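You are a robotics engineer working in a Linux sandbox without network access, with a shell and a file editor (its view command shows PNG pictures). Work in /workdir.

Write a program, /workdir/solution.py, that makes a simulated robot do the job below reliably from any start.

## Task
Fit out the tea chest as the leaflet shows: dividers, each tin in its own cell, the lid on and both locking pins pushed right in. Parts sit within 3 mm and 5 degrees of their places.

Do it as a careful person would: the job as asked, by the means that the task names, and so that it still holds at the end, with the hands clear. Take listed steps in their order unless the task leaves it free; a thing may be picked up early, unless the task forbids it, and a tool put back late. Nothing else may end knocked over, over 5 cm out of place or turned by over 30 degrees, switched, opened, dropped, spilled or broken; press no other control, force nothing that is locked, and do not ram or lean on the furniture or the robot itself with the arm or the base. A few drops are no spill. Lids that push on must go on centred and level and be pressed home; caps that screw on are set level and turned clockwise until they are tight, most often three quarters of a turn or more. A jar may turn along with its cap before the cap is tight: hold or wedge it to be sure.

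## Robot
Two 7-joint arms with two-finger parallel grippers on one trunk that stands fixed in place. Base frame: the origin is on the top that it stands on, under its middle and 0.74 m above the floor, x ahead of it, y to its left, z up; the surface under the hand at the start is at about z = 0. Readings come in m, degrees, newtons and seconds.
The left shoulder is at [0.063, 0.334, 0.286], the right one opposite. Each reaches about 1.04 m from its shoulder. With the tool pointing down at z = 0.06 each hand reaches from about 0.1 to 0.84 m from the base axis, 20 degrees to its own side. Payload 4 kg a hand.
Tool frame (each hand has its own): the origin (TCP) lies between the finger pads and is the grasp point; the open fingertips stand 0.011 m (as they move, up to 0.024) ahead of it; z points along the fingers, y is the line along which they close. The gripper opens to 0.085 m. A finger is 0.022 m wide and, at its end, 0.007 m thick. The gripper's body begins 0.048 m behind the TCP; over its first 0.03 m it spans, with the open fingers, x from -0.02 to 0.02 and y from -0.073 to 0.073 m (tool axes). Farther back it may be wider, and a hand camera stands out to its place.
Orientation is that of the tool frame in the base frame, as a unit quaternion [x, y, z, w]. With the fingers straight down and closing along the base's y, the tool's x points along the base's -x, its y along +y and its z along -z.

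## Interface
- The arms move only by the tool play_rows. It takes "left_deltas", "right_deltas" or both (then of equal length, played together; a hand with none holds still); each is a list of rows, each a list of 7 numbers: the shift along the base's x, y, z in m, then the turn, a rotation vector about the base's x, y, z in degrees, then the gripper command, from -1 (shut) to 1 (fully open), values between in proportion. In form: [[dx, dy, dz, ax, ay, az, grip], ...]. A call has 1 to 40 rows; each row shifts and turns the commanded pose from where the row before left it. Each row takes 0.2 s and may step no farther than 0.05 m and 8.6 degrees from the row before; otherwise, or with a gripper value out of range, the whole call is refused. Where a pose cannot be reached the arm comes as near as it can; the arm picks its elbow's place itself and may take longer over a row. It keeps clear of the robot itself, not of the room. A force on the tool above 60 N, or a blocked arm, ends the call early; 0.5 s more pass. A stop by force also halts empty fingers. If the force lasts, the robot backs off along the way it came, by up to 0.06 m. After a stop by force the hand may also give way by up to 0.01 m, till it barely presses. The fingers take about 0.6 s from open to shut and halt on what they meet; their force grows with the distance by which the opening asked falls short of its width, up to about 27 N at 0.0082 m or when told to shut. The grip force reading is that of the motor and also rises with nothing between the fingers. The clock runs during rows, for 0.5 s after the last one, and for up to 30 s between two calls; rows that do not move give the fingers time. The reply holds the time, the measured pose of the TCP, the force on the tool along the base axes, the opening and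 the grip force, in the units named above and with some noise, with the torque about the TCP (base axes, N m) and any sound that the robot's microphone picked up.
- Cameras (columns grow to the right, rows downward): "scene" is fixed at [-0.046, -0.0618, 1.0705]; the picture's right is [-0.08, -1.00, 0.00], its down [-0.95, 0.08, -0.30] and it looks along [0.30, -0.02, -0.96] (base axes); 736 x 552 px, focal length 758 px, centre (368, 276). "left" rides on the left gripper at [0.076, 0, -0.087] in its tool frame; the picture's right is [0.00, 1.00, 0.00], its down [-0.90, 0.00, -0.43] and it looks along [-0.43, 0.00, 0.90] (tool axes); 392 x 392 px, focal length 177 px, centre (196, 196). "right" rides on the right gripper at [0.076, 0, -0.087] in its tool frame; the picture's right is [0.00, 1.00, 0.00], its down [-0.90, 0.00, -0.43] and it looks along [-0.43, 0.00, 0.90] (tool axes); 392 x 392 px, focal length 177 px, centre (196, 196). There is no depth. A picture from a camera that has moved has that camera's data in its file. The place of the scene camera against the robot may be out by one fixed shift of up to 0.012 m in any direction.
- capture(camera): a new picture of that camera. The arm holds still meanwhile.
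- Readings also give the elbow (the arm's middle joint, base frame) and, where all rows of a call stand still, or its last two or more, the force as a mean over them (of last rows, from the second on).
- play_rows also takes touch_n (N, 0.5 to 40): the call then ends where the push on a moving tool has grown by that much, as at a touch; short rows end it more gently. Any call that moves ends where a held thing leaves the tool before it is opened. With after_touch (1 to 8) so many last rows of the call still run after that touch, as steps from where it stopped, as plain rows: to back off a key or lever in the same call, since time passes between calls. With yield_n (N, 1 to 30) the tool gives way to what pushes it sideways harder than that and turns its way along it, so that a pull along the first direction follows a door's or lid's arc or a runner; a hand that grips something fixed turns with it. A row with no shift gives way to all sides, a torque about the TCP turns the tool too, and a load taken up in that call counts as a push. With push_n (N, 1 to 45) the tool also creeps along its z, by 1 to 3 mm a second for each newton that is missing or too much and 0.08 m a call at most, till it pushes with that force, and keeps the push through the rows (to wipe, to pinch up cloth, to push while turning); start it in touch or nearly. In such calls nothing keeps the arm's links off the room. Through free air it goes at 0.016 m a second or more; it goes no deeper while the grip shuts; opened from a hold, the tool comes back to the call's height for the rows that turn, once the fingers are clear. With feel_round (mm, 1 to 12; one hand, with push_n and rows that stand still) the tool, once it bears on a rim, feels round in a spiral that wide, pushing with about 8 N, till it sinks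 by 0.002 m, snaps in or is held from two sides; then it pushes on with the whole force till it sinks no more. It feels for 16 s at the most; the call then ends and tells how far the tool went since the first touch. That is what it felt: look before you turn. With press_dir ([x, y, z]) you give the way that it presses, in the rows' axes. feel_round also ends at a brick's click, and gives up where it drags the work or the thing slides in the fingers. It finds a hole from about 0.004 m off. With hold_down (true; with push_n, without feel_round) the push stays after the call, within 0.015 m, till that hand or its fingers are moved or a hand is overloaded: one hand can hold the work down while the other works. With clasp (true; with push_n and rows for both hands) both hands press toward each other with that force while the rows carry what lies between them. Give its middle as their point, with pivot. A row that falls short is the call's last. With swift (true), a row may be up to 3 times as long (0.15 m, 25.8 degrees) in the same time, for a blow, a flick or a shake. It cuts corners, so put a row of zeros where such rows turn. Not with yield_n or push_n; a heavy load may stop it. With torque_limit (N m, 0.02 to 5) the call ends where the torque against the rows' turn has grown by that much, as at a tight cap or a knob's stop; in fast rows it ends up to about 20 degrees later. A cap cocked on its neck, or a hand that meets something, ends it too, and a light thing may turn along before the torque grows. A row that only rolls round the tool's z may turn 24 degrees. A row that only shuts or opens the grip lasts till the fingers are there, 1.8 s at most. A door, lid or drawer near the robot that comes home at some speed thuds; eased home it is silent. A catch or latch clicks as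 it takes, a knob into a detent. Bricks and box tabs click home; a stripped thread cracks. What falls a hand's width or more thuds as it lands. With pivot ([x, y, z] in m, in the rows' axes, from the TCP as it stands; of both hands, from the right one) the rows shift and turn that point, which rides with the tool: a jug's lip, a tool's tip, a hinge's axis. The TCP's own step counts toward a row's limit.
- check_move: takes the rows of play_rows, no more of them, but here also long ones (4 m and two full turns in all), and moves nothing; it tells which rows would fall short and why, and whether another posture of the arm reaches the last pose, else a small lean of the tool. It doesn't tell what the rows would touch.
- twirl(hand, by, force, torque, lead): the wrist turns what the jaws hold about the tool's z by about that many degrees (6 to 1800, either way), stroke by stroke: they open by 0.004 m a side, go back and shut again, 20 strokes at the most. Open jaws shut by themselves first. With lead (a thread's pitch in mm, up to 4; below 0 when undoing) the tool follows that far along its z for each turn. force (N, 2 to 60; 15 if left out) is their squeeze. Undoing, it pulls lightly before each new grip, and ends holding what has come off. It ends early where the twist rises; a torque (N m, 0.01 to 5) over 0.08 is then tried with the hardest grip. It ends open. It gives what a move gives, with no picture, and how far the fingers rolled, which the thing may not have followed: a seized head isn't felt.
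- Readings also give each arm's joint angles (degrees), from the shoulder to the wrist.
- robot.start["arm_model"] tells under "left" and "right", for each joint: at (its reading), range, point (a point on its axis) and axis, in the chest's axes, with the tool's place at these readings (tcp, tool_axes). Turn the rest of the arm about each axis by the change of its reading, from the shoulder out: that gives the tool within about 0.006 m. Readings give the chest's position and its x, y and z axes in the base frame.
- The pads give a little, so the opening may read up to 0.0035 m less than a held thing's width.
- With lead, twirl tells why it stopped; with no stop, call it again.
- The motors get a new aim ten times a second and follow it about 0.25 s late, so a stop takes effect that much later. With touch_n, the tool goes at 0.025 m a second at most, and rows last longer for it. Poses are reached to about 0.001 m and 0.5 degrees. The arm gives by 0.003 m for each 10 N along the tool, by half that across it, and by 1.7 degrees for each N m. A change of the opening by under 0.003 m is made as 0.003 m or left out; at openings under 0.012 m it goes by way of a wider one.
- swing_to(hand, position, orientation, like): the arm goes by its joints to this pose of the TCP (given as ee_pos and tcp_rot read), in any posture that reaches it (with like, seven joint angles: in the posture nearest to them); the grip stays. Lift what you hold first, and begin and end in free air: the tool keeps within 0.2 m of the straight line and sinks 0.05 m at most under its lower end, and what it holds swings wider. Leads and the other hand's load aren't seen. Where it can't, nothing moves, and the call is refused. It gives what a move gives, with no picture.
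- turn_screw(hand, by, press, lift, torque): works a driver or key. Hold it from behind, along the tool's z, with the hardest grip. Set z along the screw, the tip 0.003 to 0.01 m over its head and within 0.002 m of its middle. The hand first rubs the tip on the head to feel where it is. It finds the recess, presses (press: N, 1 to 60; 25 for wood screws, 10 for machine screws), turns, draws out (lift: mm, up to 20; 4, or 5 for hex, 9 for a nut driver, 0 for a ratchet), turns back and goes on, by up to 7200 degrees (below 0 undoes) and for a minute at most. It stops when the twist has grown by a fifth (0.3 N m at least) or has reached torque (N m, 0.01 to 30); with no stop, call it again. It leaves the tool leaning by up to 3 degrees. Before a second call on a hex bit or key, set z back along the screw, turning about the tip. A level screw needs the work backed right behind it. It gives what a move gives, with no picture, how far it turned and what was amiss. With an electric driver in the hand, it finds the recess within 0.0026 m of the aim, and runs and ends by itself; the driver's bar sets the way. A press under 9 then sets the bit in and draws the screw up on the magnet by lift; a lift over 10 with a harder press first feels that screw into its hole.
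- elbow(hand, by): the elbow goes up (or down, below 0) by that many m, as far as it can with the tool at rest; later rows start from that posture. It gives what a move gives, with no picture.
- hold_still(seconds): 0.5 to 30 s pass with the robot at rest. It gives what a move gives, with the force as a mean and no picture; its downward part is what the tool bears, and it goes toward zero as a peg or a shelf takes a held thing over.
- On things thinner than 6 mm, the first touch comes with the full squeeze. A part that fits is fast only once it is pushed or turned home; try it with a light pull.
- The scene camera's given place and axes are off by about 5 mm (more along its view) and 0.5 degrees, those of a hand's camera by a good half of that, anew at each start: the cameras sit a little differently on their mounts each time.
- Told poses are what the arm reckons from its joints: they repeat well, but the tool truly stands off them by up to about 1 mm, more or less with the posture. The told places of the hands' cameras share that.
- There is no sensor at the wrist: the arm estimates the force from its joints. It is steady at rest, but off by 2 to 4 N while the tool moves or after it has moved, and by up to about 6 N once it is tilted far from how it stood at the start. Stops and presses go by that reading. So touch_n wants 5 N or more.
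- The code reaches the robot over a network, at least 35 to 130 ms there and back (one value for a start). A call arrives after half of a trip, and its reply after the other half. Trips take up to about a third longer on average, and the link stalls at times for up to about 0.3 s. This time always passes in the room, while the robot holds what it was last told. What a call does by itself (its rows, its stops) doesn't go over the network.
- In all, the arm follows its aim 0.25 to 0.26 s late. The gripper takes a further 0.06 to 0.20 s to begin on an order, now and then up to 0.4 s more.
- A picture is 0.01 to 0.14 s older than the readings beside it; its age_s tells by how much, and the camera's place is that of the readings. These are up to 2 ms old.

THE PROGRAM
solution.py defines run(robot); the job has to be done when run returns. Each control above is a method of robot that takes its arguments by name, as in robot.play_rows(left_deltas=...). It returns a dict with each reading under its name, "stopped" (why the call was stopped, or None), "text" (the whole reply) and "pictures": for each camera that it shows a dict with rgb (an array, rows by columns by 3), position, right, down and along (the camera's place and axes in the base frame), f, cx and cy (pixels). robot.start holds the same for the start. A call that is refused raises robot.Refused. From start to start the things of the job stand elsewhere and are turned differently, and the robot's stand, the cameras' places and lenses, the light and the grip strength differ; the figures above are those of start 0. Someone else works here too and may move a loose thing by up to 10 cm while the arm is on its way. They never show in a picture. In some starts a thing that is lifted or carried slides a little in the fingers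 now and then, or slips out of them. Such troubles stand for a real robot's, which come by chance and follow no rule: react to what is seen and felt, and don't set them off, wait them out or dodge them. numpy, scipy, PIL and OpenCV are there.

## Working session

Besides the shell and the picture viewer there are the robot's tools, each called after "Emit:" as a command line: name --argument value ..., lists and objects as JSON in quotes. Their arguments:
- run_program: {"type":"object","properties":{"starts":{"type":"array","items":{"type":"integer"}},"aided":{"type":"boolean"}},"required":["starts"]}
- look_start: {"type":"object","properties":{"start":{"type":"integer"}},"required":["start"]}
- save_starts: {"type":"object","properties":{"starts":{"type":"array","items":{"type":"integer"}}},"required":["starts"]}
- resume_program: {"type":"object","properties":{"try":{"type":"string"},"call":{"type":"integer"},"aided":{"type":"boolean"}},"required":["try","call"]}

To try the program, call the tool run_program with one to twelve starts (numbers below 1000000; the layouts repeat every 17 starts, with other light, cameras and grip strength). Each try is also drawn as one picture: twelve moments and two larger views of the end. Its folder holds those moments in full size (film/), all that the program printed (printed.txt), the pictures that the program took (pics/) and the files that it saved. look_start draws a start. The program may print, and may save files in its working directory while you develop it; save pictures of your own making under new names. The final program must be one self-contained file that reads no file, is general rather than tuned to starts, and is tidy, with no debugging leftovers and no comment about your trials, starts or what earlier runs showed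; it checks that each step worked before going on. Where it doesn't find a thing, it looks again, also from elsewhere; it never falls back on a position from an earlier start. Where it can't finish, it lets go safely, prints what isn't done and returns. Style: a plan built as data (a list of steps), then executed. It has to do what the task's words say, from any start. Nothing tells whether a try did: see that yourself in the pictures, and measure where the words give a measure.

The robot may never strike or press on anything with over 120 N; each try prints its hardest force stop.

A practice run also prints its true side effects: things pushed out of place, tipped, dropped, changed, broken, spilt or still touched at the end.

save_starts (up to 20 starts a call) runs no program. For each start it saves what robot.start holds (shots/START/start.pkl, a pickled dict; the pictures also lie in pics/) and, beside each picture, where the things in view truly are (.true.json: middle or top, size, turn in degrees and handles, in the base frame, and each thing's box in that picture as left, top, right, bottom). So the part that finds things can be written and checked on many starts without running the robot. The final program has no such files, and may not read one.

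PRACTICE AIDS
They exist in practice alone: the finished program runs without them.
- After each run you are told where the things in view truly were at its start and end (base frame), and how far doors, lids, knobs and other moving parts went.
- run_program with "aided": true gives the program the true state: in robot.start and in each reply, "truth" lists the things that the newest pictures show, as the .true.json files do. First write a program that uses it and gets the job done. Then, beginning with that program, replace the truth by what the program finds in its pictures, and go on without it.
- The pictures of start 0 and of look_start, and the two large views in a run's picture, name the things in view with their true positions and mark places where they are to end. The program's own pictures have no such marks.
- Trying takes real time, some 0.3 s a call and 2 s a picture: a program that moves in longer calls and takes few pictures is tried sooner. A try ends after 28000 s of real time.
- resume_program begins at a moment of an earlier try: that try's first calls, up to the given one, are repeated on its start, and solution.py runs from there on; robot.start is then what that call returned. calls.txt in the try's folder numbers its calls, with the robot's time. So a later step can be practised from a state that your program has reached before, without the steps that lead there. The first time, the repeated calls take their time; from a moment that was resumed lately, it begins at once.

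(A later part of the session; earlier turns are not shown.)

```bash
cd /workdir && cat src/i_choose.py src/j_fit.py
```

```text
# ---------------------------------------------------------------- choosing arm, grip and goal

Move = namedtuple("Move", "cost arm grip opening target home drop")
APPROACH = 0.04
LET_GO = 10 * MM


def to_cruise(T, balls, least=0.0):
    return raised(T, max(least, CRUISE - lowest(T, balls)))


def with_load(part, held, gap):
    """The hand with a part that it holds at a pose, as balls in the tool frame."""
    hull = part.shape.hull
    return np.vstack([hand_balls(gap), np.c_[apply(held, hull[:, :3]), hull[:, 3]]])


def pick_track(part, grip, opening):
    """Tool poses: over the part, just short of it, at it, and with it lifted."""
    grasp = part.T @ grip.T
    near = grasp @ pose(-APPROACH * EZ)
    return np.array([to_cruise(near, hand_balls(opening)), near, grasp,
                     to_cruise(grasp, with_load(part, inv(grip.T), grip.width), 0.06)])


def way_out(part, target, home):
    return target[:3, :3] @ part.kind.way_out if home else EZ


def place_track(part, held, width, target, home):
    """Tool poses with a part in the hand: over its target, ready for the last stroke, and there."""
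    goal = target @ inv(held)
    ready = pose(way_out(part, target, home) * part.kind.stroke) @ goal
    return np.array([to_cruise(ready, with_load(part, held, width)), ready, goal])


class Chooser:
    """Weighs the ways of taking one part as it lies now. Grips that have failed count against it."""

    def __init__(self, bench, part, failed):
        self.bench, self.part, self.failed = bench, part, failed
        self.walls = {arm: bench.walls(arm, parked=True) for arm in bench.arms}
        self.picks = {}

    def track_cost(self, arm, track, gap):
        walls = self.walls[arm]
        q, cost = arm.postures(track[None], walls)
        if not np.isfinite(cost[0]):
            return np.inf, q[0]
        room = room_for(track, hand_balls(gap), walls + arm.column).min()
        return (cost[0] + max(0, 0.02 - room) / 0.008 if room > 5 * MM else np.inf), q[0]

    def pick_cost(self, arm, grip):
        """The cost of taking the part so, the opening to come with and the posture over it."""
        part = self.part
        others = self.bench.things(*[other for other in self.bench.parts if other.name == part.name])
        things = others + part.boxes + self.bench.fixtures
        options = [(np.inf, 0, None)]
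        for i, extra in enumerate(part.kind.openings):
            opening = grip.width + extra
            track = pick_track(part, grip, opening)
            if lowest(track[2], hand_balls(grip.width)) < MAT_TOP + MM and not grip.by_feel:
                break
            passing = np.concatenate([track[2] @ pose(np.outer([0, -0.012, -0.025, -0.04], EZ)),
                                      raised(track[2], np.array([0.015, 0.035]))])
            room = room_for(passing[:4], hand_balls(opening), things).min()
            room = min(room, room_for(passing[4:], hand_balls(grip.width), others).min() + 3 * MM)
            if room > 2 * MM:
                cost, q = self.track_cost(arm, track, opening)
                options.append((cost + 0.3 * i + max(0, 7 * MM - room) / (3 * MM), opening, q))
                if room > 7 * MM:
                    break
        return min(options, key=lambda option: option[0])

    def drop(self, grip, goal, out, most):
        """The least height over its goal at which the fingers have room to open, or None."""
        things = self.bench.things(self.part)
        for drop in np.arange(0, most + 1e-6, 2 * MM):
            poses = pose(np.outer(drop + np.array([0, 0.012, 0.03]), out)) @ goal
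            if all(room_for(poses, hand_balls(gap), things).min() > MM for gap in (grip.width + LET_GO, grip.width)):
                return drop
        return None

    def weigh(self, arm, grip, target, home):
        if (arm, id(grip)) not in self.picks:
            self.picks[arm, id(grip)] = self.pick_cost(arm, grip)
        picking, opening, q_pick = self.picks[arm, id(grip)]
        if not np.isfinite(picking):
            return None
        part = self.part
        absolute = self.bench.chest.T @ target if home else target
        track = place_track(part, inv(grip.T), grip.width, absolute, home)
        if not home and not grip.by_feel and lowest(track[2], hand_balls(grip.width)) < MAT_TOP + MM:
            return None
        placing, q_place = self.track_cost(arm, track, grip.width + LET_GO)
        if not np.isfinite(placing):
            return None
        drop = self.drop(grip, track[2], way_out(part, absolute, home), 0.022 * (home and part.kind is TEA_TIN))
        if drop is None:
            return None
        cost = (picking + placing + 0.4 * arm.effort(q_place, q_pick) + (drop > 0) + drop / (6 * MM)
                + sum(1.5 if grip is other else 0.5 for used, other in self.failed if used is arm))
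        return Move(cost, arm, grip, opening, target, home, drop)

    def best(self, targets, costs, home):
        """The cheapest move to any of the targets, or None."""
        part, grips = self.part, self.part.kind.grips
        tools = np.array([grip.T for grip in grips])
        picking = tilt(part.T @ tools)[:, None]
        placing = tilt((self.bench.chest.T @ targets if home else targets)[None] @ tools[:, None])
        bounds = (np.array([[grip.cost] for grip in grips]) + costs + (picking / 40) ** 2 + picking / 100
                  + (placing / (20 if home else 45)) ** 2 + placing / 100)
        bounds[(picking > 78) | (placing > (35 if home else 78))] = np.inf
        best = None
        for i, j in zip(*np.unravel_index(np.argsort(bounds, None)[:np.isfinite(bounds).sum()], bounds.shape)):
            if best and bounds[i, j] + (0.8 if home else 2.0) > best.cost:
                break
            for arm in self.bench.arms:
                move = self.weigh(arm, grips[i], targets[j], home)
                if move and (not best or move.cost + bounds[i, j] < best.cost):
                    best = move._replace(cost=move.cost + bounds[i, j])
        return best

    def spare_places(self, rests):
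        """Poses on free flat spots, with costs that tell how hard it would be to take the part from there."""
        bench, part = self.bench, self.part
        room = least_distance(bench.things(part) + bench.fixtures + bench.backdrop + MAST, bench.flat + 0.02 * EZ)
        room -= np.abs(part.shape.hull[:, :2]).max()
        reach = np.array([np.linalg.norm((bench.flat - arm.chain.shoulder)[:, :2], axis=1) for arm in bench.arms])
        scores = 2 + 15 * np.minimum(room, 0.05) - 3 * np.abs(np.clip(reach, 0.34, 0.65) - reach).sum(0)
        spots = peaks(bench.flat, np.where(room > 0.012, scores, 0), 0.08, 5)
        places = [pose(spot, turn(EZ, yaw)) @ rest for spot in spots for yaw in range(0, 360, 45) for rest in rests]
        return np.reshape(places, (-1, 4, 4)), np.array([self.regrip_cost(T) for T in places])

    def regrip_cost(self, T):
        """The cost of taking the part from a pose, by a grip from which it can then be set upright."""
        part = copy(self.part)
        part.believe(T)
        later = Chooser(self.bench, part, [])
        grips = sorted(part.kind.grips, key=lambda grip: grip.cost)
        tools = np.array([grip.T for grip in grips])
        worst = np.maximum(tilt(T @ tools), tilt(tools))
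        return min(later.pick_cost(arm, grips[i])[0] for i in np.flatnonzero(worst < worst.min() + 1)[:2]
                   for arm in self.bench.arms)

    def upright_aside(self):
        return self.best(*self.spare_places(self.part.shape.rests[:1]), False)

    def lying_aside(self):
        shape = self.part.shape
        lying = [rest @ way for rest in shape.rests if abs(rest[2, 2]) < 0.01 for way in shape.symmetries]
        return self.best(*self.spare_places(lying), False)

    def choose(self):
        """Straight into the chest if that is sound; else first onto the table. None if no grip reaches it."""
        targets = self.part.place @ self.part.shape.symmetries
        direct = self.best(targets, np.zeros(len(targets)), True)
        if direct and direct.cost < 7.5:
            return direct
        aside = self.upright_aside()
        if direct and not (aside and aside.cost + 3 < direct.cost):
            return direct
        return aside or self.lying_aside()


# ---------------------------------------------------------------- taking, fitting and checking

ATTEMPTS = 8
NUDGES = [(0, 0), (0, 0), (0, 1), (0, -1), (1, 0), (-1, 0), (1, 1), (-1, -1), (1, -1), (-1, 1), (0, 2), (0, -2)]
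IN_HAND = np.array([5 * MM, 0.3 * MM, 5 * MM, 0.004, 0.1, 0.005])
ON_THE_KNOB = np.array([4 * MM, 1 * MM, 4 * MM, 0.02, 0.06, 0.06])
TOUCH = 7


class Fitter:
    """Brings parts to their places, one at a time."""

    def __init__(self, bench):
        self.bench = bench
        self.failed, self.presses = [], 0

    def reach(self, arm, track):
        """Swings to the first pose of a track, in a posture that can follow the rest."""
        q, cost = arm.postures(track[None], self.bench.walls(arm))
        if not (np.isfinite(cost[0]) and self.bench.travel(arm, arm.chain.settle(q[0], track[0])[0])):
            raise Setback(f"the {arm.name} arm finds no way there")

    def pick(self, part, move, views):
        bench, arm, grip = self.bench, move.arm, move.grip
        bench.park(bench.other(arm))
        arm.set_gap(move.opening)
        track = pick_track(part, grip, move.opening)
        self.reach(arm, track)
        arm.go(track[1], touch_n=TOUCH + 3)
        view = bench.capture(arm)
        if not bench.bears_out(view, part):
            raise Setback("it is no longer where it was")
        part.believe(settled(part.shape, bench.track(part, views + [view])[0].T, part.kind.slack))
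        _, near, grasp, lifted = pick_track(part, grip, move.opening)
        arm.go(near)
        if grip.by_feel:
            self.feel_down(part, arm, grasp)
        else:
            arm.go(grasp, touch_n=TOUCH + 2)
        held = inv(arm.T) @ part.T
        arm.set_gap(0)
        if not -3.6 * MM < arm.gap - grip.width < 1.6 * MM:
            raise Setback(f"the fingers shut to {arm.gap / MM:.1f} mm on it")
        self.hold(part, arm, held)
        if arm.shift(0.025 * EZ, step=5 * MM, touch_n=18):
            raise Setback("it does not come free")
        arm.move(lifted)

    def feel_down(self, part, arm, grasp):
        """Sets the fingertips on what a pin lies on, takes the pin's height from that and lifts them a little."""
        arm.go(raised(grasp, 6 * MM), touch_n=TOUCH)
        if not arm.shift(-15 * MM * EZ, step=2 * MM, touch_n=TOUCH - 1) or arm.T[2, 3] > grasp[2, 3] + 3 * MM:
            raise Setback("the fingertips did not find what it lies on")
        ground = apply(arm.T, fingertip(arm.gap) * EZ)[2]
        axis = ground + (PIN_OVER_CRADLE if ground > MAT_TOP + 4.5 * MM else PIN_RADIUS) * MM
        part.believe(levelled(part.T, axis))
        arm.shift(1.2 * MM * EZ)

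    def hold(self, part, arm, held):
        part.carrier, part.local = arm, held
        arm.load = with_load(part, held, 0)[-len(part.shape.hull):]
        arm.least_gap = arm.gap - max(2.5 * MM, 0.2 * arm.gap)

    def let_go(self, part, arm, out):
        """Opens the fingers a little and takes the hand away."""
        arm.load = None
        part.believe(part.T)
        arm.set_gap(arm.gap + LET_GO)
        arm.shift(0.012 * out, step=5 * MM)
        arm.rise()

    def inspect(self, part, arm, with_other):
        """Measures how the part sits in the fingers; the other hand's camera sees it from the side."""
        bench, other = self.bench, self.bench.other(arm)
        views = [bench.capture(arm)]
        if with_other:
            costs = np.minimum(*(degrees_from(s * arm.T[:3, 1] + 0.6 * EZ) for s in (1, -1))) / 20
            view = bench.look(other, part.middle, 0.17 + 0.7 * part.shape.girth, costs, part)
            views += [view] if view else []
            bench.park(other)
        to_tool = np.kron(np.eye(2), part.local[:3, :3])
        prior = to_tool.T @ np.diag((ON_THE_KNOB if part.kind is THE_LID else IN_HAND) ** -2.0) @ to_tool
        slides = [twist([x, 0, z, 0, angle, 0]) for x, z, angle in product((0, -0.006, 0.006), (0, 0.007), (0, -0.15, 0.15))]
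        sights = bench.sights(part, views)
        still = fit(part.shape, part.T, sights, POLISH, prior)[0]
        slid = fit(part.shape, arm.T @ np.array(slides) @ part.local, sights, ((8, 18), (6, 12)) + POLISH, prior)[0]
        found = slid if weight(slid) > 1.15 * weight(still) else still
        corners = part.shape.hull[:, :3]
        change = np.linalg.norm(apply(found.T, corners) - apply(part.T, corners), axis=1).max()
        if found.support > 0.2 and change > part.kind.least_slide:
            self.hold(part, arm, inv(arm.T) @ found.T)
        return views

    def put_down(self, part, arm, target):
        """Stands the held part on the table."""
        self.reach(arm, place_track(part, part.local, arm.gap, target, False))
        self.inspect(part, arm, False)
        _, ready, goal = place_track(part, part.local, arm.gap, target, False)
        arm.go(ready, touch_n=TOUCH + 3)
        arm.shift(-(part.kind.stroke + 6 * MM) * EZ, step=5 * MM, touch_n=TOUCH + 1)
        self.let_go(part, arm, EZ)

    def insert(self, part, move):
        """Carries the held part to the chest and slides it home, feeling round if it catches."""
        bench, arm, kind = self.bench, move.arm, part.kind

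        def track():
            return place_track(part, part.local, arm.gap, bench.chest.T @ move.target, True)

        self.reach(arm, track())
        overhead = [bench.capture(arm)]
        bench.follow_chest(overhead)
        for i, nudge in enumerate(NUDGES):
            if apart(arm.T, track()[1])[0] > 0.008:
                arm.go(raised(track()[1], arm.T[2, 3] - track()[1][2, 3]), touch_n=TOUCH + 3)
                arm.go(track()[1], touch_n=TOUCH + 3)
            views = self.inspect(part, arm, i in (1, 6) or i == 0 and kind is not TEA_TIN)
            if not bench.follow_chest(views + overhead):
                raise Setback("the chest is not to be seen")
            overhead = []
            ready, target = track()[1], bench.chest.T @ move.target
            out = way_out(part, target, True)
            across = np.array([axis for axis in target[:3, :3].T if abs(axis @ out) < 0.5])
            arm.go(pose(kind.play * (nudge @ across)) @ ready, touch_n=TOUCH + 3)
            if self.stroke(part, move, out):
                self.let_go(part, arm, out)
                part.believe(bench.chest.T @ move.target)
                return
            arm.shift(out * ((ready - arm.T)[:3, 3] @ out), step=5 * MM)
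        raise Setback("it does not go in")

    def stroke(self, part, move, out):
        """Pushes the held part toward its place, gently at first and firmly once inside. True if it got there.

        The chest stands loose, so a part that catches from the side would shove it along unfelt.
        """
        bench, arm, kind = self.bench, move.arm, part.kind

        def left():
            return (part.T - bench.chest.T @ move.target)[:3, 3] @ out - move.drop

        for stop in (0,) if move.drop else kind.stops:
            stopped = arm.shift(-out * (left() - stop), step=kind.stroke / 13, touch_n=TOUCH)
            if stopped and left() < 0.6 * kind.stroke:
                arm.shift(-out * (max(left() - stop, 0) + 1.5 * MM), step=kind.stroke / 26, touch_n=kind.firm)
            if out[2] < 0.5:
                bench.follow_chest([bench.capture(arm)])
            if left() > max(stop + 1.8 * MM, 3 * MM):
                return False
        return True

    def shortfall(self, part):
        """How far the part stands out of its place, or None if it is not over it at all."""
        target = nearest(self.bench.chest.T @ part.place @ part.shape.symmetries, part.T)
        corners = part.shape.hull[:, :3]
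        errors = apply(inv(target) @ part.T, corners) - corners
        along = errors @ part.kind.way_out
        aside = np.linalg.norm(errors - np.outer(along, part.kind.way_out), axis=1).mean()
        return along.max() if aside < 4.5 * MM and along.max() < 0.6 * part.kind.stroke else None

    def confirm(self, part, arm):
        """Sees from two sides where the part has ended up. True if it is home."""
        bench, middle = self.bench, part.middle
        views = [bench.capture(arm)]
        costs = unlike(views, middle) + np.minimum(*(degrees_from(s * part.T[:3, 1] + 1.2 * EZ) for s in (1, -1))) / 25
        views.append(bench.look_with_either([arm, bench.other(arm)], middle, 0.18, costs, part))
        if part is not bench.lid:
            bench.follow_chest(views)
        found, merit = bench.track(part, views)
        if merit < 0.15:
            return False
        part.believe(found.T)
        return self.is_home(part)

    def is_home(self, part):
        shortfall = self.shortfall(part)
        if shortfall is None or shortfall > 2.6 * MM:
            return False
        part.believe(nearest(self.bench.chest.T @ part.place @ part.shape.symmetries, part.T), self.bench.chest)
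        return True

    def press(self, part):
        """Pushes a part that stands proud of its place the rest of the way, with shut fingers."""
        bench, kind = self.bench, part.kind
        target = bench.chest.T @ part.place
        out = way_out(part, target, True)
        options = []
        for arm, yaw in product(bench.arms, (0, 180)):
            goal = target @ pose(np.multiply(kind.push_point, MM) + fingertip(0) * EZ, downward(yaw))
            ready = pose(out * (self.shortfall(part) + 8 * MM)) @ goal
            track = np.array([to_cruise(ready, hand_balls(0), 0.03), ready, goal])
            options.append((arm.postures(track[None], bench.walls(arm, parked=True))[1][0], arm, track))
        _, arm, track = min(options, key=lambda option: option[0])
        bench.park(bench.other(arm))
        arm.set_gap(0)
        self.reach(arm, track)
        arm.go(track[1], touch_n=TOUCH + 3)
        arm.shift(track[2][:3, 3] - track[1][:3, 3] - 4 * MM * out, step=2 * MM, touch_n=kind.firm + 4)
        arm.shift(0.012 * out, step=5 * MM)
        arm.rise()
        part.believe(target)
        return arm

    def carry(self, part, move, views):
        """Takes a part and brings it to the move's target."""
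        origin = part.T
        try:
            self.pick(part, move, views)
            if move.home:
                self.insert(part, move)
            else:
                self.put_down(part, move.arm, move.target)
        except (Setback, self.bench.robot.Refused):
            self.failed.append((move.arm, move.grip))
            self.recover(part, move.arm, origin)
            raise

    def make_room(self, part):
        """Looks over the table again and sets aside a loose neighbour that hems the part in."""
        bench = self.bench
        bench.survey()
        if not part.boxes or Chooser(bench, part, self.failed).choose():
            return
        surface = apply(part.T, part.shape.hull[:, :3])
        gaps = {other: least_distance(other.boxes, surface).min() for other in bench.parts
                if other is not part and other.carrier is None and (other.kind is TEA_TIN or other is bench.lid)}
        for other in sorted((other for other in gaps if gaps[other] < 0.04), key=gaps.get):
            views = bench.locate(other)
            move = Chooser(bench, other, []).upright_aside()
            if move:
                return self.carry(other, move, views)
        raise Setback("no grip reaches it")

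    def attempt(self, part):
        """One go at a part, from a fresh look at it. True if it is then home."""
        views = self.bench.locate(part)
        if self.is_home(part):
            return True
        if self.shortfall(part) is not None and self.presses < 2:
            self.presses += 1
            return self.confirm(part, self.press(part))
        move = Chooser(self.bench, part, self.failed).choose()
        if not move:
            self.make_room(part)
            return False
        self.carry(part, move, views)
        return move.home and self.confirm(part, move.arm)

    def recover(self, part, arm, origin):
        """Leaves the hand empty and clear; what it still holds goes back where it came from."""
        if arm.load is not None:
            try:
                arm.rise()
                self.put_down(part, arm, origin)
            except (Setback, self.bench.robot.Refused):
                if arm.load is not None:
                    self.lower_and_let_go(part, arm)
        if part.carrier is arm:
            part.believe(raised(part.T, -lowest(part.T, part.shape.hull)))
        arm.set_gap(max(arm.opening, arm.gap + LET_GO * (arm.opening == 0)))
        arm.rise()

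    def lower_and_let_go(self, part, arm):
        with suppress(Slipped):
            arm.shift(-lowest(arm.T, arm.balls()) * EZ, step=5 * MM, touch_n=TOUCH + 1)
            self.let_go(part, arm, EZ)

    def fit_in(self, part):
        """Brings a part to its place; if it was put there before, sees that it still is. True if it is home."""
        self.failed, self.presses = [], 0
        for _ in range(ATTEMPTS):
            try:
                if self.attempt(part):
                    return True
            except (Setback, self.bench.robot.Refused) as trouble:
                print(f"{part.name}: {trouble}")
        return False


def run(robot):
    bench = Bench(robot)
    fitter = Fitter(bench)
    to_do = bench.parts + [part for part in bench.parts if part.name in LOOK_AGAIN]
    try:
        bench.find_chest()
        bench.survey(calibrating=True)
        while to_do and fitter.fit_in(to_do[0]):
            to_do.pop(0)
    except (Setback, robot.Refused) as trouble:
        print(f"Stopped: {trouble}")
    for arm in bench.arms:
        with suppress(Setback, robot.Refused):
            bench.park(arm)
    names = dict.fromkeys(part.name for part in to_do)
    print("Not done: " + ", ".join(names) if names else "The tea chest is fitted out.")
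```

```bash
cd /workdir && cat tmp/dev.py tmp/off.py tmp/log.sh tmp/pics.py tmp/ed.py; ls tmp runs
```

```text
# ======================= development harness (not part of the final program)
import pickle, os, time as _time, traceback, builtins, sys
np.set_printoptions(precision=1, suppress=True, linewidth=220)
class D:
    n=0; t=0.0; truth={}; out=None; bench=None; verbose=False; hook=None
def LOG(*a):
    D.out.write(f'[{D.n} {D.t:.0f}s c{_time.process_time():.0f}] '+' '.join(map(str,a))+'\n'); D.out.flush()
def DESC(T):
    if T is None: return 'None'
    return f'{T[:3,3]*1000} y{heading(T):.1f} t{np.degrees(np.arccos(np.clip(T[2,2],-1,1))):.1f}'
def TRUE(part,T=None):
    T=part.T if T is None else T
    if T is None: return ''
    key='chest lid' if part.name=='lid' else 'locking pin' if part.name.endswith(' pin') else ' '.join(part.name.split()[1:]) if 'divider' in part.name else part.colour+' tea tin'
    c=[t for t in D.truth if t['name']==key]
    if not c: return ''
    mid=apply(T,np.array([0,0,.035]) if part.name=='lid' else np.array([.001,0,0]) if part.name.endswith(' pin') else np.zeros(3))
    t=min(c,key=lambda t:np.linalg.norm(np.array(t['centre'])-mid))
    return f"| truth d={(mid-t['centre'])*1000} y{t.get('yaw')} t{t.get('tilt')}"
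class Recorder:
    def __init__(s, robot):
        s.r=robot; s.start=robot.start; s.Refused=robot.Refused; s.f=open('log.pkl','wb') if D.record else None
        s.put('start',{},robot.start); D.truth=robot.start.get('truth',[])
    def put(s,name,kw,r):
        if not s.f: return
        r={k:v for k,v in r.items() if k!='text' or name=='start' or r.get('stopped')}
        if r.get('pictures'): r['pictures']={c:{k:v for k,v in p.items() if k!='rgb'} for c,p in r['pictures'].items()}
        pickle.dump((name,kw,r),s.f); s.f.flush()
    def __getattr__(s,name):
        def f(**kw):
            try: r=getattr(s.r,name)(**kw)
            except s.Refused as e:
                s.put(name,kw,{'refused':str(e)}); LOG('REFUSED',name,str(e)[:200]); raise
            D.n+=1; D.t=r.get('time',D.t); D.truth=r.get('truth',D.truth); s.put(name,kw,r)
            if r.get('stopped'):
                h=kw.get('hand') or ('left' if 'left_deltas' in kw else 'right')
                LOG('   stop:',r['stopped'].split(';')[0][:110],np.array(r[h+'_ee_pos'])*1000,'F',r[h+'_force'],'touch',kw.get('touch_n'))
            snd=[l for l in r.get('text','').split('\n') if 'sound' in l or 'hear' in l]
            if snd: LOG('   SOUND',snd)
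            return r
        return f
def WRAP(cls,name,after=None,before=None):
    f=getattr(cls,name)
    def g(self,*a,**k):
        if before: before(self,*a,**k)
        r=f(self,*a,**k)
        if after: after(r,self,*a,**k)
        return r
    setattr(cls,name,g)
def SNAP(fitter,part):
    LOG('=====',part.name)
    if not D.record: return
    b=fitter.bench
    S=dict(n=D.n,parts=[(p.name,p.carrier is b.chest,p.local) for p in [b.chest]+b.parts],cams=[(c.mount,c.correction,c.greys) for c in b.cameras.values()],
           furniture=[tuple(x) for x in b.furniture],backdrop=[tuple(x) for x in b.backdrop],fixtures=[tuple(x) for x in b.fixtures],area=b.area,flat=b.flat,surveys=b.surveys,
           arms=[a.opening for a in b.arms],readings=dict(b.arms[0].readings),start={k:v for k,v in b.robot.start.items() if k in('arm_model','chest position')},index=b.parts.index(part))
    pickle.dump(S,open(f'snap{D.n:04d}.pkl','wb'))
def RESTORE(robot,S):
    class R: pass
    fake=R(); fake.start={**S['readings'],**S['start'],'pictures':{h:dict(position=np.zeros(3),right=EX,down=EY,along=EZ) for h in HANDS}}
    b=Bench(fake); b.robot=robot
    for a,o,c,(m,co,g) in zip(b.arms,S['arms'],b.cameras.values(),S['cams']): a.robot=robot; a.opening=o; c.mount,c.correction,c.greys=m,co,g
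    for p,(n,inch,loc) in zip([b.chest]+b.parts,S['parts']): p.carrier,p.local=(b.chest if inch else None),loc
    b.furniture,b.backdrop,b.fixtures=([Box(*x) for x in S[k]] for k in('furniture','backdrop','fixtures')); b.area,b.flat,b.surveys=S['area'],S['flat'],S['surveys']
    return b
def _chest(b): return 'chest '+DESC(b.chest.T)
def _init(r,b,robot): D.bench=b
WRAP(Bench,'__init__',_init)
WRAP(Bench,'find_chest',lambda r,b:LOG('find_chest',_chest(b)))
WRAP(Bench,'calibrate',lambda r,b,arm:LOG('calibrate',arm.name,untwist(b.cameras[arm].correction)[:3]*1000,np.round(np.degrees(untwist(b.cameras[arm].correction)[3:]),2).tolist(),_chest(b)))
def _survey(r,b,**k):
    for p in b.parts:
        if p.carrier is None: LOG('  survey',p.name,DESC(p.T))
    LOG('  flat',len(b.flat))
WRAP(Bench,'survey',_survey)
WRAP(Bench,'look',lambda r,b,*a,**k:r is None and LOG('  look failed',a[0].name,a[1]*1000))
WRAP(Bench,'locate',lambda r,b,p:LOG('locate',DESC(p.T),len(r),'views merit %.2f'%b.track(p,r)[1],TRUE(p)))
WRAP(Bench,'follow_chest',lambda r,b,v:LOG('  follow',r,_chest(b)))
def _choose(m,c):
    if not m: return LOG('choose NONE')
    Q=c.bench.chest.T@m.target if m.home else m.target
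    LOG(f'choose {m.arm.name} cost {m.cost:.1f} tilts {tilt(c.part.T@m.grip.T):.0f}/{tilt(Q@m.grip.T):.0f} w{m.grip.width*1000:.0f} open{m.opening*1000:.0f} drop{m.drop*1000:.0f} home={m.home}',DESC(Q))
WRAP(Chooser,'choose',_choose)
WRAP(Fitter,'fit_in',before=SNAP,after=lambda r,f,p:LOG('fit_in',p.name,r))
WRAP(Fitter,'pick',lambda r,f,p,m,v:LOG('picked gap %.1f'%(m.arm.gap*1000),'held-nominal',untwist(m.grip.T@p.local)[:3]*1000,TRUE(p)))
def _pre(f,p,arm,w): D.before=p.local
def _insp(r,f,p,arm,w):
    x=untwist(p.local@inv(D.before)); LOG('  inspect',len(r),'views d(tool)',(p.local-D.before)[:3,3]*1000,np.degrees(x[3:]),'sup %.2f'%f.bench.track(p,r)[0].support,TRUE(p))
WRAP(Fitter,'inspect',_insp,_pre)
WRAP(Fitter,'stroke',lambda r,f,p,m,out:LOG('  stroke',r,'part-goal',(p.T-f.bench.chest.T@m.target)[:3,3]*1000,'F',m.arm.read('force'),'gap %.1f'%(m.arm.gap*1000)))
def _short(r,f,p):
    tg=nearest(f.bench.chest.T@p.place@p.shape.symmetries,p.T); x=untwist(inv(tg)@p.T)
    if np.linalg.norm(x[:3])<.03: LOG('  shortfall',None if r is None else round(r*1000,1),x[:3]*1000,np.degrees(x[3:]),TRUE(p))
WRAP(Fitter,'shortfall',_short)
WRAP(Fitter,'confirm',lambda r,f,p,arm:LOG('confirm',r))
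WRAP(Fitter,'press',before=lambda f,p:LOG('PRESS'))
WRAP(Fitter,'put_down',lambda r,f,p,arm,t:LOG('put_down',DESC(p.T),TRUE(p)))
WRAP(Fitter,'recover',before=lambda f,p,arm,o:LOG('RECOVER',repr(sys.exc_info()[1])))
def print(*a):
    LOG('PRINT',*a)
    if str(a[0]).startswith(('Not done','The tea','Stopped')): builtins.print(str(a[0])[:100])
_run=run
def run(robot):
    D.record=type(robot).__name__!='Replay'; D.out=open('dev.txt','w') if D.record else sys.stdout
    r=Recorder(robot)
    try:
        if RESUME:
            S=pickle.load(open(RESUME,'rb')); D.n=S['n']; b=RESTORE(r,S); f=Fitter(b)
            for p in b.parts[S['index']:][:COUNT]:
                if not f.fit_in(p): break
        elif EXP: EXP(r)
        else: _run(r)
    except Exception:
        LOG(traceback.format_exc()); builtins.print(traceback.format_exc()[-300:])
        if not D.record: raise
    import resource
    builtins.print(f'calls {D.n} t {D.t:.0f} cpu {_time.process_time():.0f} rss {resource.getrusage(0).ru_maxrss//1024} real {_time.time()-T0:.0f}')
EXP=None; T0=_time.time()
from vlib import *
import os
from PIL import Image
from pics import pics
_s=open('/workdir/tmp/dev.py').read()
exec(_s[_s.index('def RESTORE'):_s.index('def _chest')])
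def key_of(name): return 'chest lid' if name=='lid' else 'locking pin' if name.endswith(' pin') else ' '.join(name.split()[1:]) if 'divider' in name else name.split()[0]+' tea tin'
class Run:
    def __init__(s,run):
        s.name=run; s.dir=f'/workdir/runs/{run}'; f=open(s.dir+'/log.pkl','rb'); s.L=[]; s.ref=[]
        while True:
            try: e=pickle.load(f)
            except (EOFError,pickle.UnpicklingError): break
            if 'refused' in e[2]: s.ref.append((len(s.L)-1,e))
            else: s.L.append(e)
        s.P=pics(run); s.snaps=sorted(int(os.path.basename(p)[4:8]) for p in glob.glob(s.dir+'/snap*.pkl'))
        s.caps=[n for n,e in enumerate(s.L) if e[0]=='capture']
    def readings(s,n):
        while 'left_ee_pos' not in s.L[n][2]: n-=1
        return {k:v for k,v in s.L[n][2].items() if k.startswith(HANDS)}
    def snap(s,n): return pickle.load(open(s.dir+'/snap%04d.pkl'%max([k for k in s.snaps if k<=n] or s.snaps[:1]),'rb'))
    def bench(s,n):
        S=s.snap(n); b=RESTORE(None,S); b.current=b.parts[S['index']]; b.arms[0].readings.update(s.readings(n)); return b
    def view(s,b,n):
        b.arms[0].readings.update(s.readings(n)); h=s.L[n][1]['camera']; arm=b.arms[HANDS.index(h)]
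        pic=dict(s.L[n][2]['pictures'][h],rgb=np.array(Image.open(s.P[n]).convert('RGB')))
        class R:
            def capture(_,camera): return {'pictures':{camera:pic}}
        old,b.robot=b.robot,R(); v=b.capture(arm); b.robot=old; v.n,v.hand,v.raw=n,h,pic['rgb']; return v
    def truth(s,n,name=None):
        T=s.L[n][2].get('truth',[]); return [t for t in T if name is None or t['name']==key_of(name)]
    def between(s,a,b): return [n for n in s.caps if a<=n<=b]
def pin_pose(t): return pose(t['centre'],turn(EZ,t['yaw']))@pose((-.0015,0,0))
def crop(v,items,point,half=32,sc=4,raw=False):
    im=draw(v,items,sc); uv,_=v.project(point); u,w=(np.clip(uv,half,392-half)*sc).astype(int)
    return im[w-half*sc:w+half*sc,u-half*sc:u+half*sc]
#!/bin/bash
# log.sh RUN [from-pattern] : compact dev log
sed 's/stopped in row [0-9]* (\(left\|right\) hand): the force on the tool changed by as much as was asked/touch/' /workdir/runs/$1/dev.txt | grep -v "follow True\|fit_in .* True\|confirm True" | sed -n "/${2:-.}/,/${3:-NEVERMATCH}/p" | sed "s/'size': \[[^]]*\], //g; s/, 'foot_top_z': \[[^]]*\]//g; s/'name': //g; s/'centre': //g" | cut -c1-${W:-170}
import sys,glob,os
sys.path.insert(0,'/workdir/tmp')
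from mont import mont
def pics(run):
    calls=[int(l.split()[0]) for l in open(f'/workdir/runs/{run}/calls.txt') if l.split()[3]=='capture']
    files=sorted([f for f in glob.glob(f'/workdir/runs/{run}/pics/*.png') if not os.path.basename(f).startswith('000_')],key=lambda f:int(os.path.basename(f).split('_')[0]))
    if len(calls)!=len(files): print('mismatch',len(calls),len(files))
    return dict(zip(calls[-len(files):],files))
if __name__=='__main__':
    P=pics(sys.argv[1]); a,b=int(sys.argv[2]),int(sys.argv[3]); sel={k:f for k,f in P.items() if a<=k<=b}
    print({k:os.path.basename(f) for k,f in sel.items()})
    mont(list(sel.values()),'/workdir/tmp/a.png',int(sys.argv[4]) if len(sys.argv)>4 else 4,float(sys.argv[5]) if len(sys.argv)>5 else 1,eval(sys.argv[6]) if len(sys.argv)>6 else None)
def sub(p,a,b):
    p='/workdir/'+p; s=open(p).read(); assert s.count(a)==1,(p,a[:60],s.count(a)); open(p,'w').write(s.replace(a,b))
runs:
002_start0
003_start0
004_start0
005_start1
005_start10
005_start13
005_start16
005_start2
005_start4
005_start6
005_start8
006_start0
007_start0
008_start0
009_start0
010_start0
010_start11
010_start5
011_start11
011_start5
012_start11
013_start1
013_start13
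013_start15
013_start2
013_start3
013_start4
013_start6
013_start8

tmp:
a.png
b.png
c.png
c1.py
c2.py
cal.pkl
cals.pkl
col.py
dev.py
e1.py
e2.py
e3.py
e4.py
e5.py
ed.py
exp1.py
fit0.py
fit1.py
fit2.py
fit3.py
geo.py
leaf.py
log.sh
m0.png
m12.png
m16.png
m4.png
m8.png
mk.sh
mont.py
o_004_start0.png
o_005_start1.png
o_005_start10.png
o_005_start13.png
o_005_start16.png
o_005_start2.png
o_005_start4.png
o_005_start6.png
o_005_start8.png
off.py
p1.py
p2.py
p3.py
p4.py
pics.py
q1.py
q2.py
q3.py
rec.py
s1.py
s2.py
sheet.py
t1.py
t10.py
t11.py
t12.py
t2.py
t3.py
t4.py
t5.py
t6.py
t7.py
t8.py
t9.py
tab.py
vlib.py
x1.py
x2.py
x3.py
x4.py
x5.py
xlib.py
```

```bash
cd /workdir; W=150 tmp/log.sh 013_start2 | grep -v "  survey" | head -150
```

```text
[9 9s c2] find_chest chest [330.4  78.2   0. ] y-0.5 t0.0
[25 42s c3] calibrate left [-2.9  2.7 -5.5] [-0.11, 0.16, -0.47] chest [332.9  74.9   0. ] y0.0 t0.0
[56 112s c4] calibrate right [-0.1  2.9  6.5] [1.6, 0.48, -1.01] chest [333.9  74.6   0. ] y0.9 t0.0
[66 126s c30]   flat 1624
[66 126s c30] ===== back long divider
[70 155s c31] locate [ 266.1 -139.    32.9] y83.4 t0.0 2 views merit 0.37 | truth d=[-0.9  0.   3.9] y-98.0 t0
[70 155s c31] choose left cost 0.1 tilts 0/0 w5 open23 drop0 home=True [355.7  75.5  30. ] y90.3 t0.0
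[91 186s c31] picked gap 4.4 held-nominal [-0.2  0.   0.6] | truth d=[-0.1 -0.7  3.9] y-97.0 t1
[107 210s c33]   inspect 2 views d(tool) [1.7 0.5 3.2] [-0.  -1.  -0.4] sup 0.44 | truth d=[-0.5 -2.4  0.4] y-89.0 t0
[112 217s c33]    stop: touch [355.9  76.9  61.1] F [-0.4, 2.0, 4.7] touch 7
[113 218s c33]   stroke True part-goal [ 0.3 -0.8  0.6] F [-0.9  1.9 10.9] gap 4.4
[120 228s c33]   shortfall -1.0 [ 0.7  0.6 -1.3] [ 0.9  0.2 -0.2] | truth d=[-0.8 -0.2 -1.3] y-90.0 t0
[120 228s c33] ===== front long divider
[127 243s c34] locate [ 312.2 -142.1   33.8] y83.1 t0.0 2 views merit 0.40 | truth d=[1.2 2.9 4.8] y-98.0 t0
[127 243s c34] choose left cost 0.5 tilts 0/0 w5 open23 drop0 home=True [310.8  76.   30. ] y90.2 t0.0
[147 270s c34] picked gap 4.4 held-nominal [-0.1 -1.1  0.6] | truth d=[1.  2.9 5.9] y-97.0 t2
[163 291s c35]   inspect 2 views d(tool) [5.7 1.  5.3] [0.2 0.8 0.4] sup 0.51 | truth d=[-0.5 -2.4  0.5] y-89.0 t1
[168 298s c35]    stop: touch [310.1  80.4  62.9] F [-0.1, -0.9, 3.9] touch 7
[169 300s c35]   stroke True part-goal [ 0.2 -1.1  0.2] F [-1.4 -0.3 11.1] gap 4.8
[176 309s c35]   shortfall -0.5 [ 0.4  0.6 -0.7] [0.8 0.1 0.4] | truth d=[-0.9 -0.3 -0.7] y-90.0 t0
[176 309s c35] ===== left short divider
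[184 325s c36] locate [ 356.3 -147.8   34.1] y83.1 t0.0 2 views merit 0.41 | truth d=[0.3 3.2 5.1] y-98.0 t0
[184 325s c36] choose left cost 0.4 tilts 0/0 w5 open23 drop0 home=True [333.2 104.7  30. ] y-0.0 t0.0
[204 352s c36] picked gap 4.4 held-nominal [ 0.1 -0.6  0.3] | truth d=[0.1 2.7 6.6] y-97.0 t1
[226 390s c37]   inspect 2 views d(tool) [6.6 0.4 5.8] [0.1 1.2 0. ] sup 0.47 | truth d=[-3.4  0.1  0.3] y180.0 t2
[231 395s c37]    stop: touch [337.2 105.3 106.3] F [-3.4, 0.8, 0.2] touch 7
[231 395s c37]   stroke False part-goal [-1.3  0.2 42.7] F [-3.4  0.8  0.2] gap 4.4
[244 419s c37]   inspect 2 views d(tool) [-0.9 -0.  -0.3] [ 0.  -0.6 -0.1] sup 0.45 | truth d=[-2.9  0.3  0.5] y-180.0 t0
[249 426s c37]    stop: touch [338.3 105.5  63.6] F [-2.1, 1.9, 2.1] touch 7
[250 427s c37]   stroke True part-goal [0.2 0.5 0.2] F [-3.4  3.2 11.9] gap 4.4
[258 441s c38]   shortfall -0.6 [-1.   0.4 -0.7] [1.5 0.  0.2] | truth d=[-2.5  1.1 -0.7] y180.0 t0
[258 441s c38] ===== right short divider
[263 454s c38] locate [ 401.3 -156.6   41.1] y83.3 t0.0 2 views merit 0.44 | truth d=[ 1.3  0.4 12.1] y-98.0 t0
[263 454s c38] choose left cost 0.2 tilts 0/0 w5 open23 drop0 home=True [334.1  50.7  30. ] y-0.5 t0.0
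[271 466s c38] RECOVER Setback('it is no longer where it was')
[273 469s c38] PRINT right short divider: it is no longer where it was
[278 481s c39] locate [ 400.2 -155.1   31.6] y83.3 t0.0 2 views merit 0.46 | truth d=[0.2 1.9 2.6] y-98.0 t0
[278 481s c39] choose right cost 0.6 tilts 0/0 w5 open23 drop0 home=True [334.1  50.7  30. ] y-0.5 t0.0
[296 511s c39] picked gap 4.8 held-nominal [-0.3  0.1 -0.1] | truth d=[-1.1  2.6  3.2] y-98.0 t2
[314 546s c40]   inspect 2 views d(tool) [2.8 0.2 3.4] [ 0.   0.1 -0.5] sup 0.53 | truth d=[-1.   0.1 -0.6] y-179.0 t0
[319 551s c40]    stop: touch [337.5  48.  107.3] F [2.4, 1.0, 0.6] touch 7
[319 551s c40]   stroke False part-goal [ 1.1 -0.1 45.8] F [2.4 1.  0.6] gap 4.4
[326 564s c40]   inspect 2 views d(tool) [0.  0.  0.2] [ 0.  -1.4 -0.2] sup 0.48 | truth d=[-0.9  0.2 -0.8] y-180.0 t2
[331 568s c40]    stop: touch [336.7  48.6 102.1] F [2.5, -0.9, 3.1] touch 7
[331 568s c40]   stroke False part-goal [-0.7  0.3 40.4] F [ 2.5 -0.9  3.1] gap 4.4
[333 570s c40]   inspect 1 views d(tool) [-1.  -0.1  2. ] [-0.   0.1 -0.2] sup 0.64 | truth d=[-0.5  0.1 -2.4] y179.0 t7
[338 575s c40]    stop: touch [337.4  49.2  98.8] F [1.8, 0.0, -0.6] touch 7
[338 575s c40]   stroke False part-goal [ 0.9  1.4 35.1] F [ 1.8  0.  -0.6] gap 4.4
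[340 576s c40]   inspect 1 views d(tool) [0.3 0.3 0.6] [ 0.1 -0.4 -0. ] sup 0.61 | truth d=[-1.2 -0.3 -3.2] y180.0 t10
[345 582s c40]    stop: touch [337.5  47.1  97.4] F [1.8, 0.3, 2.9] touch 7
[345 582s c40]   stroke False part-goal [ 0.5 -0.3 33.1] F [1.8 0.3 2.9] gap 4.4
[347 583s c40]   inspect 1 views d(tool) [-1.2 -0.1  0.7] [-0.  -0.7 -0.1] sup 0.63 | truth d=[-1.2  0.3 -4.7] y179.0 t11
[352 589s c40]    stop: touch [337.9  47.3  97.9] F [1.7, 0.2, 1.9] touch 7
[352 589s c40]   stroke False part-goal [ 1.4 -0.4 33. ] F [1.7 0.2 1.9] gap 4.4
[354 590s c41]   inspect 1 views d(tool) [0.2 0.  0.5] [0.  0.3 0. ] sup 0.64 | truth d=[-1.5  0.3 -4.9] y179.0 t10
[359 596s c41]    stop: touch [337.5  47.8  96.8] F [4.5, 2.1, 2.0] touch 7
[359 596s c41]   stroke False part-goal [ 1.2  0.  31.4] F [4.5 2.1 2. ] gap 4.4
[366 609s c41]   inspect 2 views d(tool) [-0.3  0.  -4.4] [  0.  -10.3  -0. ] sup 0.48 | truth d=[-1.1 -0.5 -0.3] y180.0 t10
[371 616s c41]    stop: touch [340.5  48.8  59.8] F [1.7, 0.8, 3.7] touch 7
[372 617s c41]   stroke True part-goal [ 0.4  1.7 -0.4] F [ 0.9 -1.   9.6] gap 4.4
[381 632s c41]   shortfall 4.4 [0.6 2.4 3.6] [ 0.3  0.7 -0.2] | truth d=[-1.6  0.8  3.6] y179.0 t0
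[381 632s c41] confirm False
[387 646s c42] locate [334.3  50.   29.3] y-1.4 t0.0 2 views merit 0.41 | truth d=[ 0.3 -0.  -0.7] y179.0 t0
[387 646s c42]   shortfall -0.7 [ 2.5  1.6 -0.7] [-0.   0.  -1.4] | truth d=[ 0.3 -0.  -0.7] y179.0 t0
[387 646s c42] ===== red tin
[392 658s c42] locate [ 492.9 -369.8   26.1] y85.4 t96.0 2 views merit 0.40 | truth d=[-1.1  0.2  7.1] y84.0 t90
[392 658s c48] choose right cost 1.4 tilts 10/0 w47 open65 drop0 home=False [170.4  93.2  18.2] y0.0 t90.0
[411 687s c48] picked gap 47.6 held-nominal [ 0.3  0.1 -0.6] | truth d=[-0.9 -0.   7. ] y84.0 t90
[415 697s c48]   inspect 1 views d(tool) [-1.5  0.2  2. ] [-0.1 -5.7 -0.2] sup 0.42 | truth d=[-0.8 -0.9  4.7] y0.0 t83
[420 705s c48]    stop: touch [170.3  98.6  48.8] F [2.2, 1.1, 0.2] touch 8
[423 709s c48] put_down [170.7  94.   25.3] y0.2 t90.0 | truth d=[-0.3 -1.   6.3] y0.0 t90
[431 727s c49] locate [170.1  93.7  18.5] y-0.2 t90.0 2 views merit 0.68 | truth d=[-0.9 -1.3 -0.5] y0.0 t90
[431 727s c50] choose left cost 3.9 tilts 45/45 w47 open65 drop0 home=False [155.4   3.2  29.8] y-90.0 t0.0
[449 749s c50] picked gap 47.2 held-nominal [-0.1  0.2 -0.4] | truth d=[-0.2  0.2  0.1] y0.0 t90
[454 760s c50]   inspect 1 views d(tool) [ 1.5  0.1 -0.5] [-0.   2.8  0.1] sup 0.43 | truth d=[-1.4  0.7  2.3] y-90.0 t0
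[459 768s c50]    stop: touch [170.5   3.1  43.2] F [-2.1, 1.2, 2.0] touch 8
[462 772s c50] put_down [155.4   3.5  34.5] y-90.3 t0.1 | truth d=[-2.6  0.5  2.5] y-90.0 t0
[469 784s c50] locate [157.6   3.5  31.5] y89.6 t0.0 2 views merit 0.63 | truth d=[-0.4  0.5 -0.5] y-90.0 t0
[469 784s c51] choose right cost 0.3 tilts 0/0 w47 open65 drop0 home=True [376.7 130.9  41.5] y-89.9 t0.0
[490 815s c51] picked gap 47.2 held-nominal [-0.1  0.1 -0.3] | truth d=[-0.6 -0.6  1.8] y-90.0 t0
[501 834s c51]   inspect 1 views d(tool) [-0.2  0.5 -2.7] [ 0.1  1.1 -0.1] sup 0.61 | truth d=[-0.5 -0.2  4.4] y90.0 t0
[506 841s c51]    stop: touch [375.9 132.9  82.7] F [3.9, -0.3, 1.2] touch 7
[507 843s c51]    stop: touch [376.  132.9  82.5] F [4.9, 0.7, 1.6] touch 16
[507 843s c51]   stroke False part-goal [ 1.7 -0.2  4.8] F [4.9 0.7 1.6] gap 47.2
[512 854s c51]   inspect 2 views d(tool) [-0.5 -0.1  0.7] [ 0.   0.4 -0.1] sup 0.43 | truth d=[-0.1 -0.1  3.6] y89.0 t1
[517 862s c51]    stop: touch [375.3 132.1  82.6] F [2.0, -1.5, 4.0] touch 7
[518 863s c51]   stroke False part-goal [ 1.4 -0.2  3.7] F [ 2.6 -3.4 14.5] gap 47.2
[528 873s c52]   inspect 1 views d(tool) [ 1.1  0.  -0.8] [-0.1  1.  -0.1] sup 0.62 | truth d=[-0.4 -0.   4.4] y90.0 t0
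[533 880s c52]    stop: touch [375.4 133.3  82.4] F [1.9, -0.4, 2.4] touch 7
[534 881s c52]   stroke False part-goal [ 2.7 -0.1  4.4] F [ 1.2 -5.  13.6] gap 46.8
[536 884s c52]   inspect 1 views d(tool) [ 0.2  0.2 -0.3] [-0.   0.7 -0.1] sup 0.57 | truth d=[0.2 0.8 4.1] y90.0 t0
[541 888s c52]    stop: touch [372.2 133.4 127.8] F [0.2, -1.5, 1.2] touch 7
[541 888s c52]   stroke False part-goal [-0.4 -0.3 50.5] F [ 0.2 -1.5  1.2] gap 46.8
[543 889s c52]   inspect 1 views d(tool) [ 1.5 -0.2 -1.1] [-0.1  1.5 -0.1] sup 0.58 | truth d=[-1.2 -0.2  5.4] y90.0 t0
[548 896s c52]    stop: touch [374.5 132.1  82.4] F [0.8, 0.1, 2.2] touch 7
[549 898s c52]   stroke False part-goal [ 1.8 -0.7  5.1] F [ 2.2 -2.3 15.3] gap 46.8
[559 907s c52]   inspect 1 views d(tool) [-0.4  0.2  0.1] [ 0.   0.9 -0.1] sup 0.61 | truth d=[-0.9  0.1  5. ] y90.0 t0
[564 912s c52]    stop: touch [372.9 134.4 128.2] F [1.1, -0.8, -0.1] touch 7
[564 912s c52]   stroke False part-goal [-0.5  1.  51.8] F [ 1.1 -0.8 -0.1] gap 46.8
[568 916s c52] REFUSED swing_to it found no way there; nothing moved
[570 920s c52]   inspect 2 views d(tool) [-0.6 -0.4  1.3] [-0.   0.5 -0.1] sup 0.44 | truth d=[0.3 0.5 3.9] y90.0 t1
[575 927s c52]    stop: touch [374.4 131.7  81.8] F [0.1, 0.5, 1.7] touch 7
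[576 929s c52]   stroke False part-goal [ 2.7 -0.9  3.5] F [-0.4 -3.3 12.3] gap 46.8
[578 932s c52]   inspect 1 views d(tool) [ 0.6  0.3 -1.4] [-0.   0.7 -0.1] sup 0.58 | truth d=[-0.4  0.5  4.7] y90.0 t0
[583 936s c52]    stop: touch [371.  134.  127.8] F [0.9, -0.1, 1.4] touch 7
[583 936s c52]   stroke False part-goal [-1.5  0.5 51.5] F [ 0.9 -0.1  1.4] gap 46.8
[585 937s c53]   inspect 1 views d(tool) [0.2 0.4 0.1] [ 0.  -0.1 -0.1] sup 0.59 | truth d=[-0.7  0.1  5. ] y90.0 t1
[590 943s c53]    stop: touch [372.3 132.1 107.4] F [1.9, 0.0, 0.8] touch 7
[591 947s c53]    stop: touch [372.8 132.3  81.3] F [5.3, 0.8, 0.8] touch 16
[591 947s c53]   stroke False part-goal [ 0.2 -1.1  4.9] F [5.3 0.8 0.8] gap 46.8
[593 950s c53]   inspect 1 views d(tool) [ 0.1 -0.3 -0. ] [-0.1  0.1 -0.1] sup 0.61 | truth d=[-0.3  0.5  4.5] y90.0 t1
[598 955s c53]    stop: touch [373.5 135.  127.5] F [1.5, 1.2, 0.1] touch 7
[598 955s c53]   stroke False part-goal [ 1.7  1.  51.1] F [1.5 1.2 0.1] gap 46.8
[600 955s c53]   inspect 1 views d(tool) [ 0.4  0.3 -0.3] [ 0.   0.3 -0.1] sup 0.58 | truth d=[-0.8 -0.1  5.2] y90.0 t1
[605 962s c53]    stop: touch [374.5 133.8  81.3] F [1.0, 1.0, 2.0] touch 7
[606 964s c53]   stroke False part-goal [3.8 0.6 4.6] F [ 1.5 -3.2 14.4] gap 46.8
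[616 973s c53]   inspect 1 views d(tool) [ 0.9 -0.2 -0.7] [-0.   1.4 -0.1] sup 0.54 | truth d=[-1.7  1.1  4.7] y90.0 t0
[621 978s c53]    stop: touch [369.9 134.7 126.9] F [0.6, -0.6, -0.4] touch 7
[621 978s c53]   stroke False part-goal [-2.1  0.3 51.4] F [ 0.6 -0.6 -0.4] gap 46.8
[622 979s c53] RECOVER Setback('it does not go in')
[625 989s c53]   inspect 1 views d(tool) [-1.1 -0.1  2.3] [-0.1 -0.1 -0. ] sup 0.62 | truth d=[-0.4 -1.6  6. ] y-91.0 t1
[630 998s c53]    stop: touch [160.5   3.9  74.1] F [3.4, -0.2, 1.3] touch 8
[633 1001s c53] put_down [157.3   3.2  37.9] y90.0 t0.3 | truth d=[-0.7 -1.8  5.9] y-91.0 t0
[634 1002s c53] PRINT red tin: it does not go in
[641 1018s c54] locate [157.3   4.9  31.5] y88.4 t0.0 2 views merit 0.58 | truth d=[-0.7 -0.1 -0.5] y-91.0 t0
[641 1018s c54] choose left cost 0.3 tilts 0/0 w47 open65 drop0 home=True [373.7 135.1  41.5] y-88.9 t0.0
[659 1039s c54] picked gap 47.2 held-nominal [-0.2  0.7  0.4] | truth d=[-0.4 -0.1  0.3] y-92.0 t1
[670 1059s c54]   inspect 1 views d(tool) [ 0.7 -0.1  0.7] [-0.1 -1.1 -0.1] sup 0.60 | truth d=[-0.8  0.6 -0.8] y90.0 t0
[675 1066s c54]    stop: touch [377.3 133.4  80.2] F [-2.1, 0.0, 3.4] touch 7
[676 1067s c54]   stroke True part-goal [ 0.6 -0.1 -0.5] F [-3.4 -0.8 11.4] gap 46.8
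[683 1080s c54]   shortfall -1.0 [-0.2 -0.1 -1.1] [ 0.1 -0.  -0.3] | truth d=[-1.3  0.6 -1.6] y90.0 t0
[683 1080s c54] ===== yellow tin
[690 1095s c55] locate [ 356.3 -345.9   41.9] y132.7 t19.5 2 views merit 0.40 | truth d=[0.3 1.1 3.9] y131.0 t18
[690 1095s c55] choose right cost 1.8 tilts 12/15 w47 open65 drop0 home=True [376.   23.4  41.5] y90.1 t0.0
[708 1121s c55] picked gap 47.2 held-nominal [-0.3 -0.3 -0.6] | truth d=[1.1 1.1 4. ] y132.0 t18
[719 1143s c55]   inspect 1 views d(tool) [1.3 0.6 1.9] [ 0.2  3.7 -0.1] sup 0.62 | truth d=[ 0.3 -0.4  4. ] y89.0 t3
[724 1150s c56]    stop: touch [383.   22.5  90.1] F [-0.6, -0.4, 1.1] touch 7
[725 1153s c56]    stop: touch [383.1  22.4  90. ] F [0.1, -1.4, 1.9] touch 16
[725 1153s c56]   stroke False part-goal [-0.3 -0.   4.1] F [ 0.1 -1.4  1.9] gap 46.8
[730 1166s c59]   inspect 2 views d(tool) [-0.4  0.2  1.4] [-0.   1.7 -0.1] sup 0.50 | truth d=[0.6 0.5 2.3] y91.0 t0
[735 1173s c59]    stop: touch [380.4  20.6  90.7] F [0.4, -0.2, 0.6] touch 7
[736 1174s c59]   stroke True part-goal [2.1 0.3 2.6] F [ 0.8 -1.  12.1] gap 46.8
[743 1188s c60]   follow False chest [331.9  76.    0. ] y0.2 t0.0
[743 1188s c60]   shortfall 4.9 [ 0.5 -0.1  4.4] [ 0.6 -0.6  1.3] | truth d=[-0.8  0.6  3.9] y90.0 t0
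[743 1188s c60] confirm False
[748 1199s c61] locate [377.3  22.   40.2] y90.8 t0.0 2 views merit 0.30 | truth d=[-0.7  1.  -1.8] y90.0 t0
[748 1199s c61]   shortfall -1.3 [ 0.8 -0.2 -1.3] [ 0.  -0.   0.6] | truth d=[-0.7  1.  -1.8] y90.0 t0
[748 1199s c61] ===== blue tin
[752 1209s c61] locate [316.8 286.3  39.6] y167.5 t0.0 2 views merit 0.50 | truth d=[-1.2  0.3 -1.4] y-12.0 t0
[752 1209s c61] choose right cost 0.3 tilts 0/0 w37 open55 drop0 home=True [376.9  76.1  41.5] y-89.8 t0.0
```

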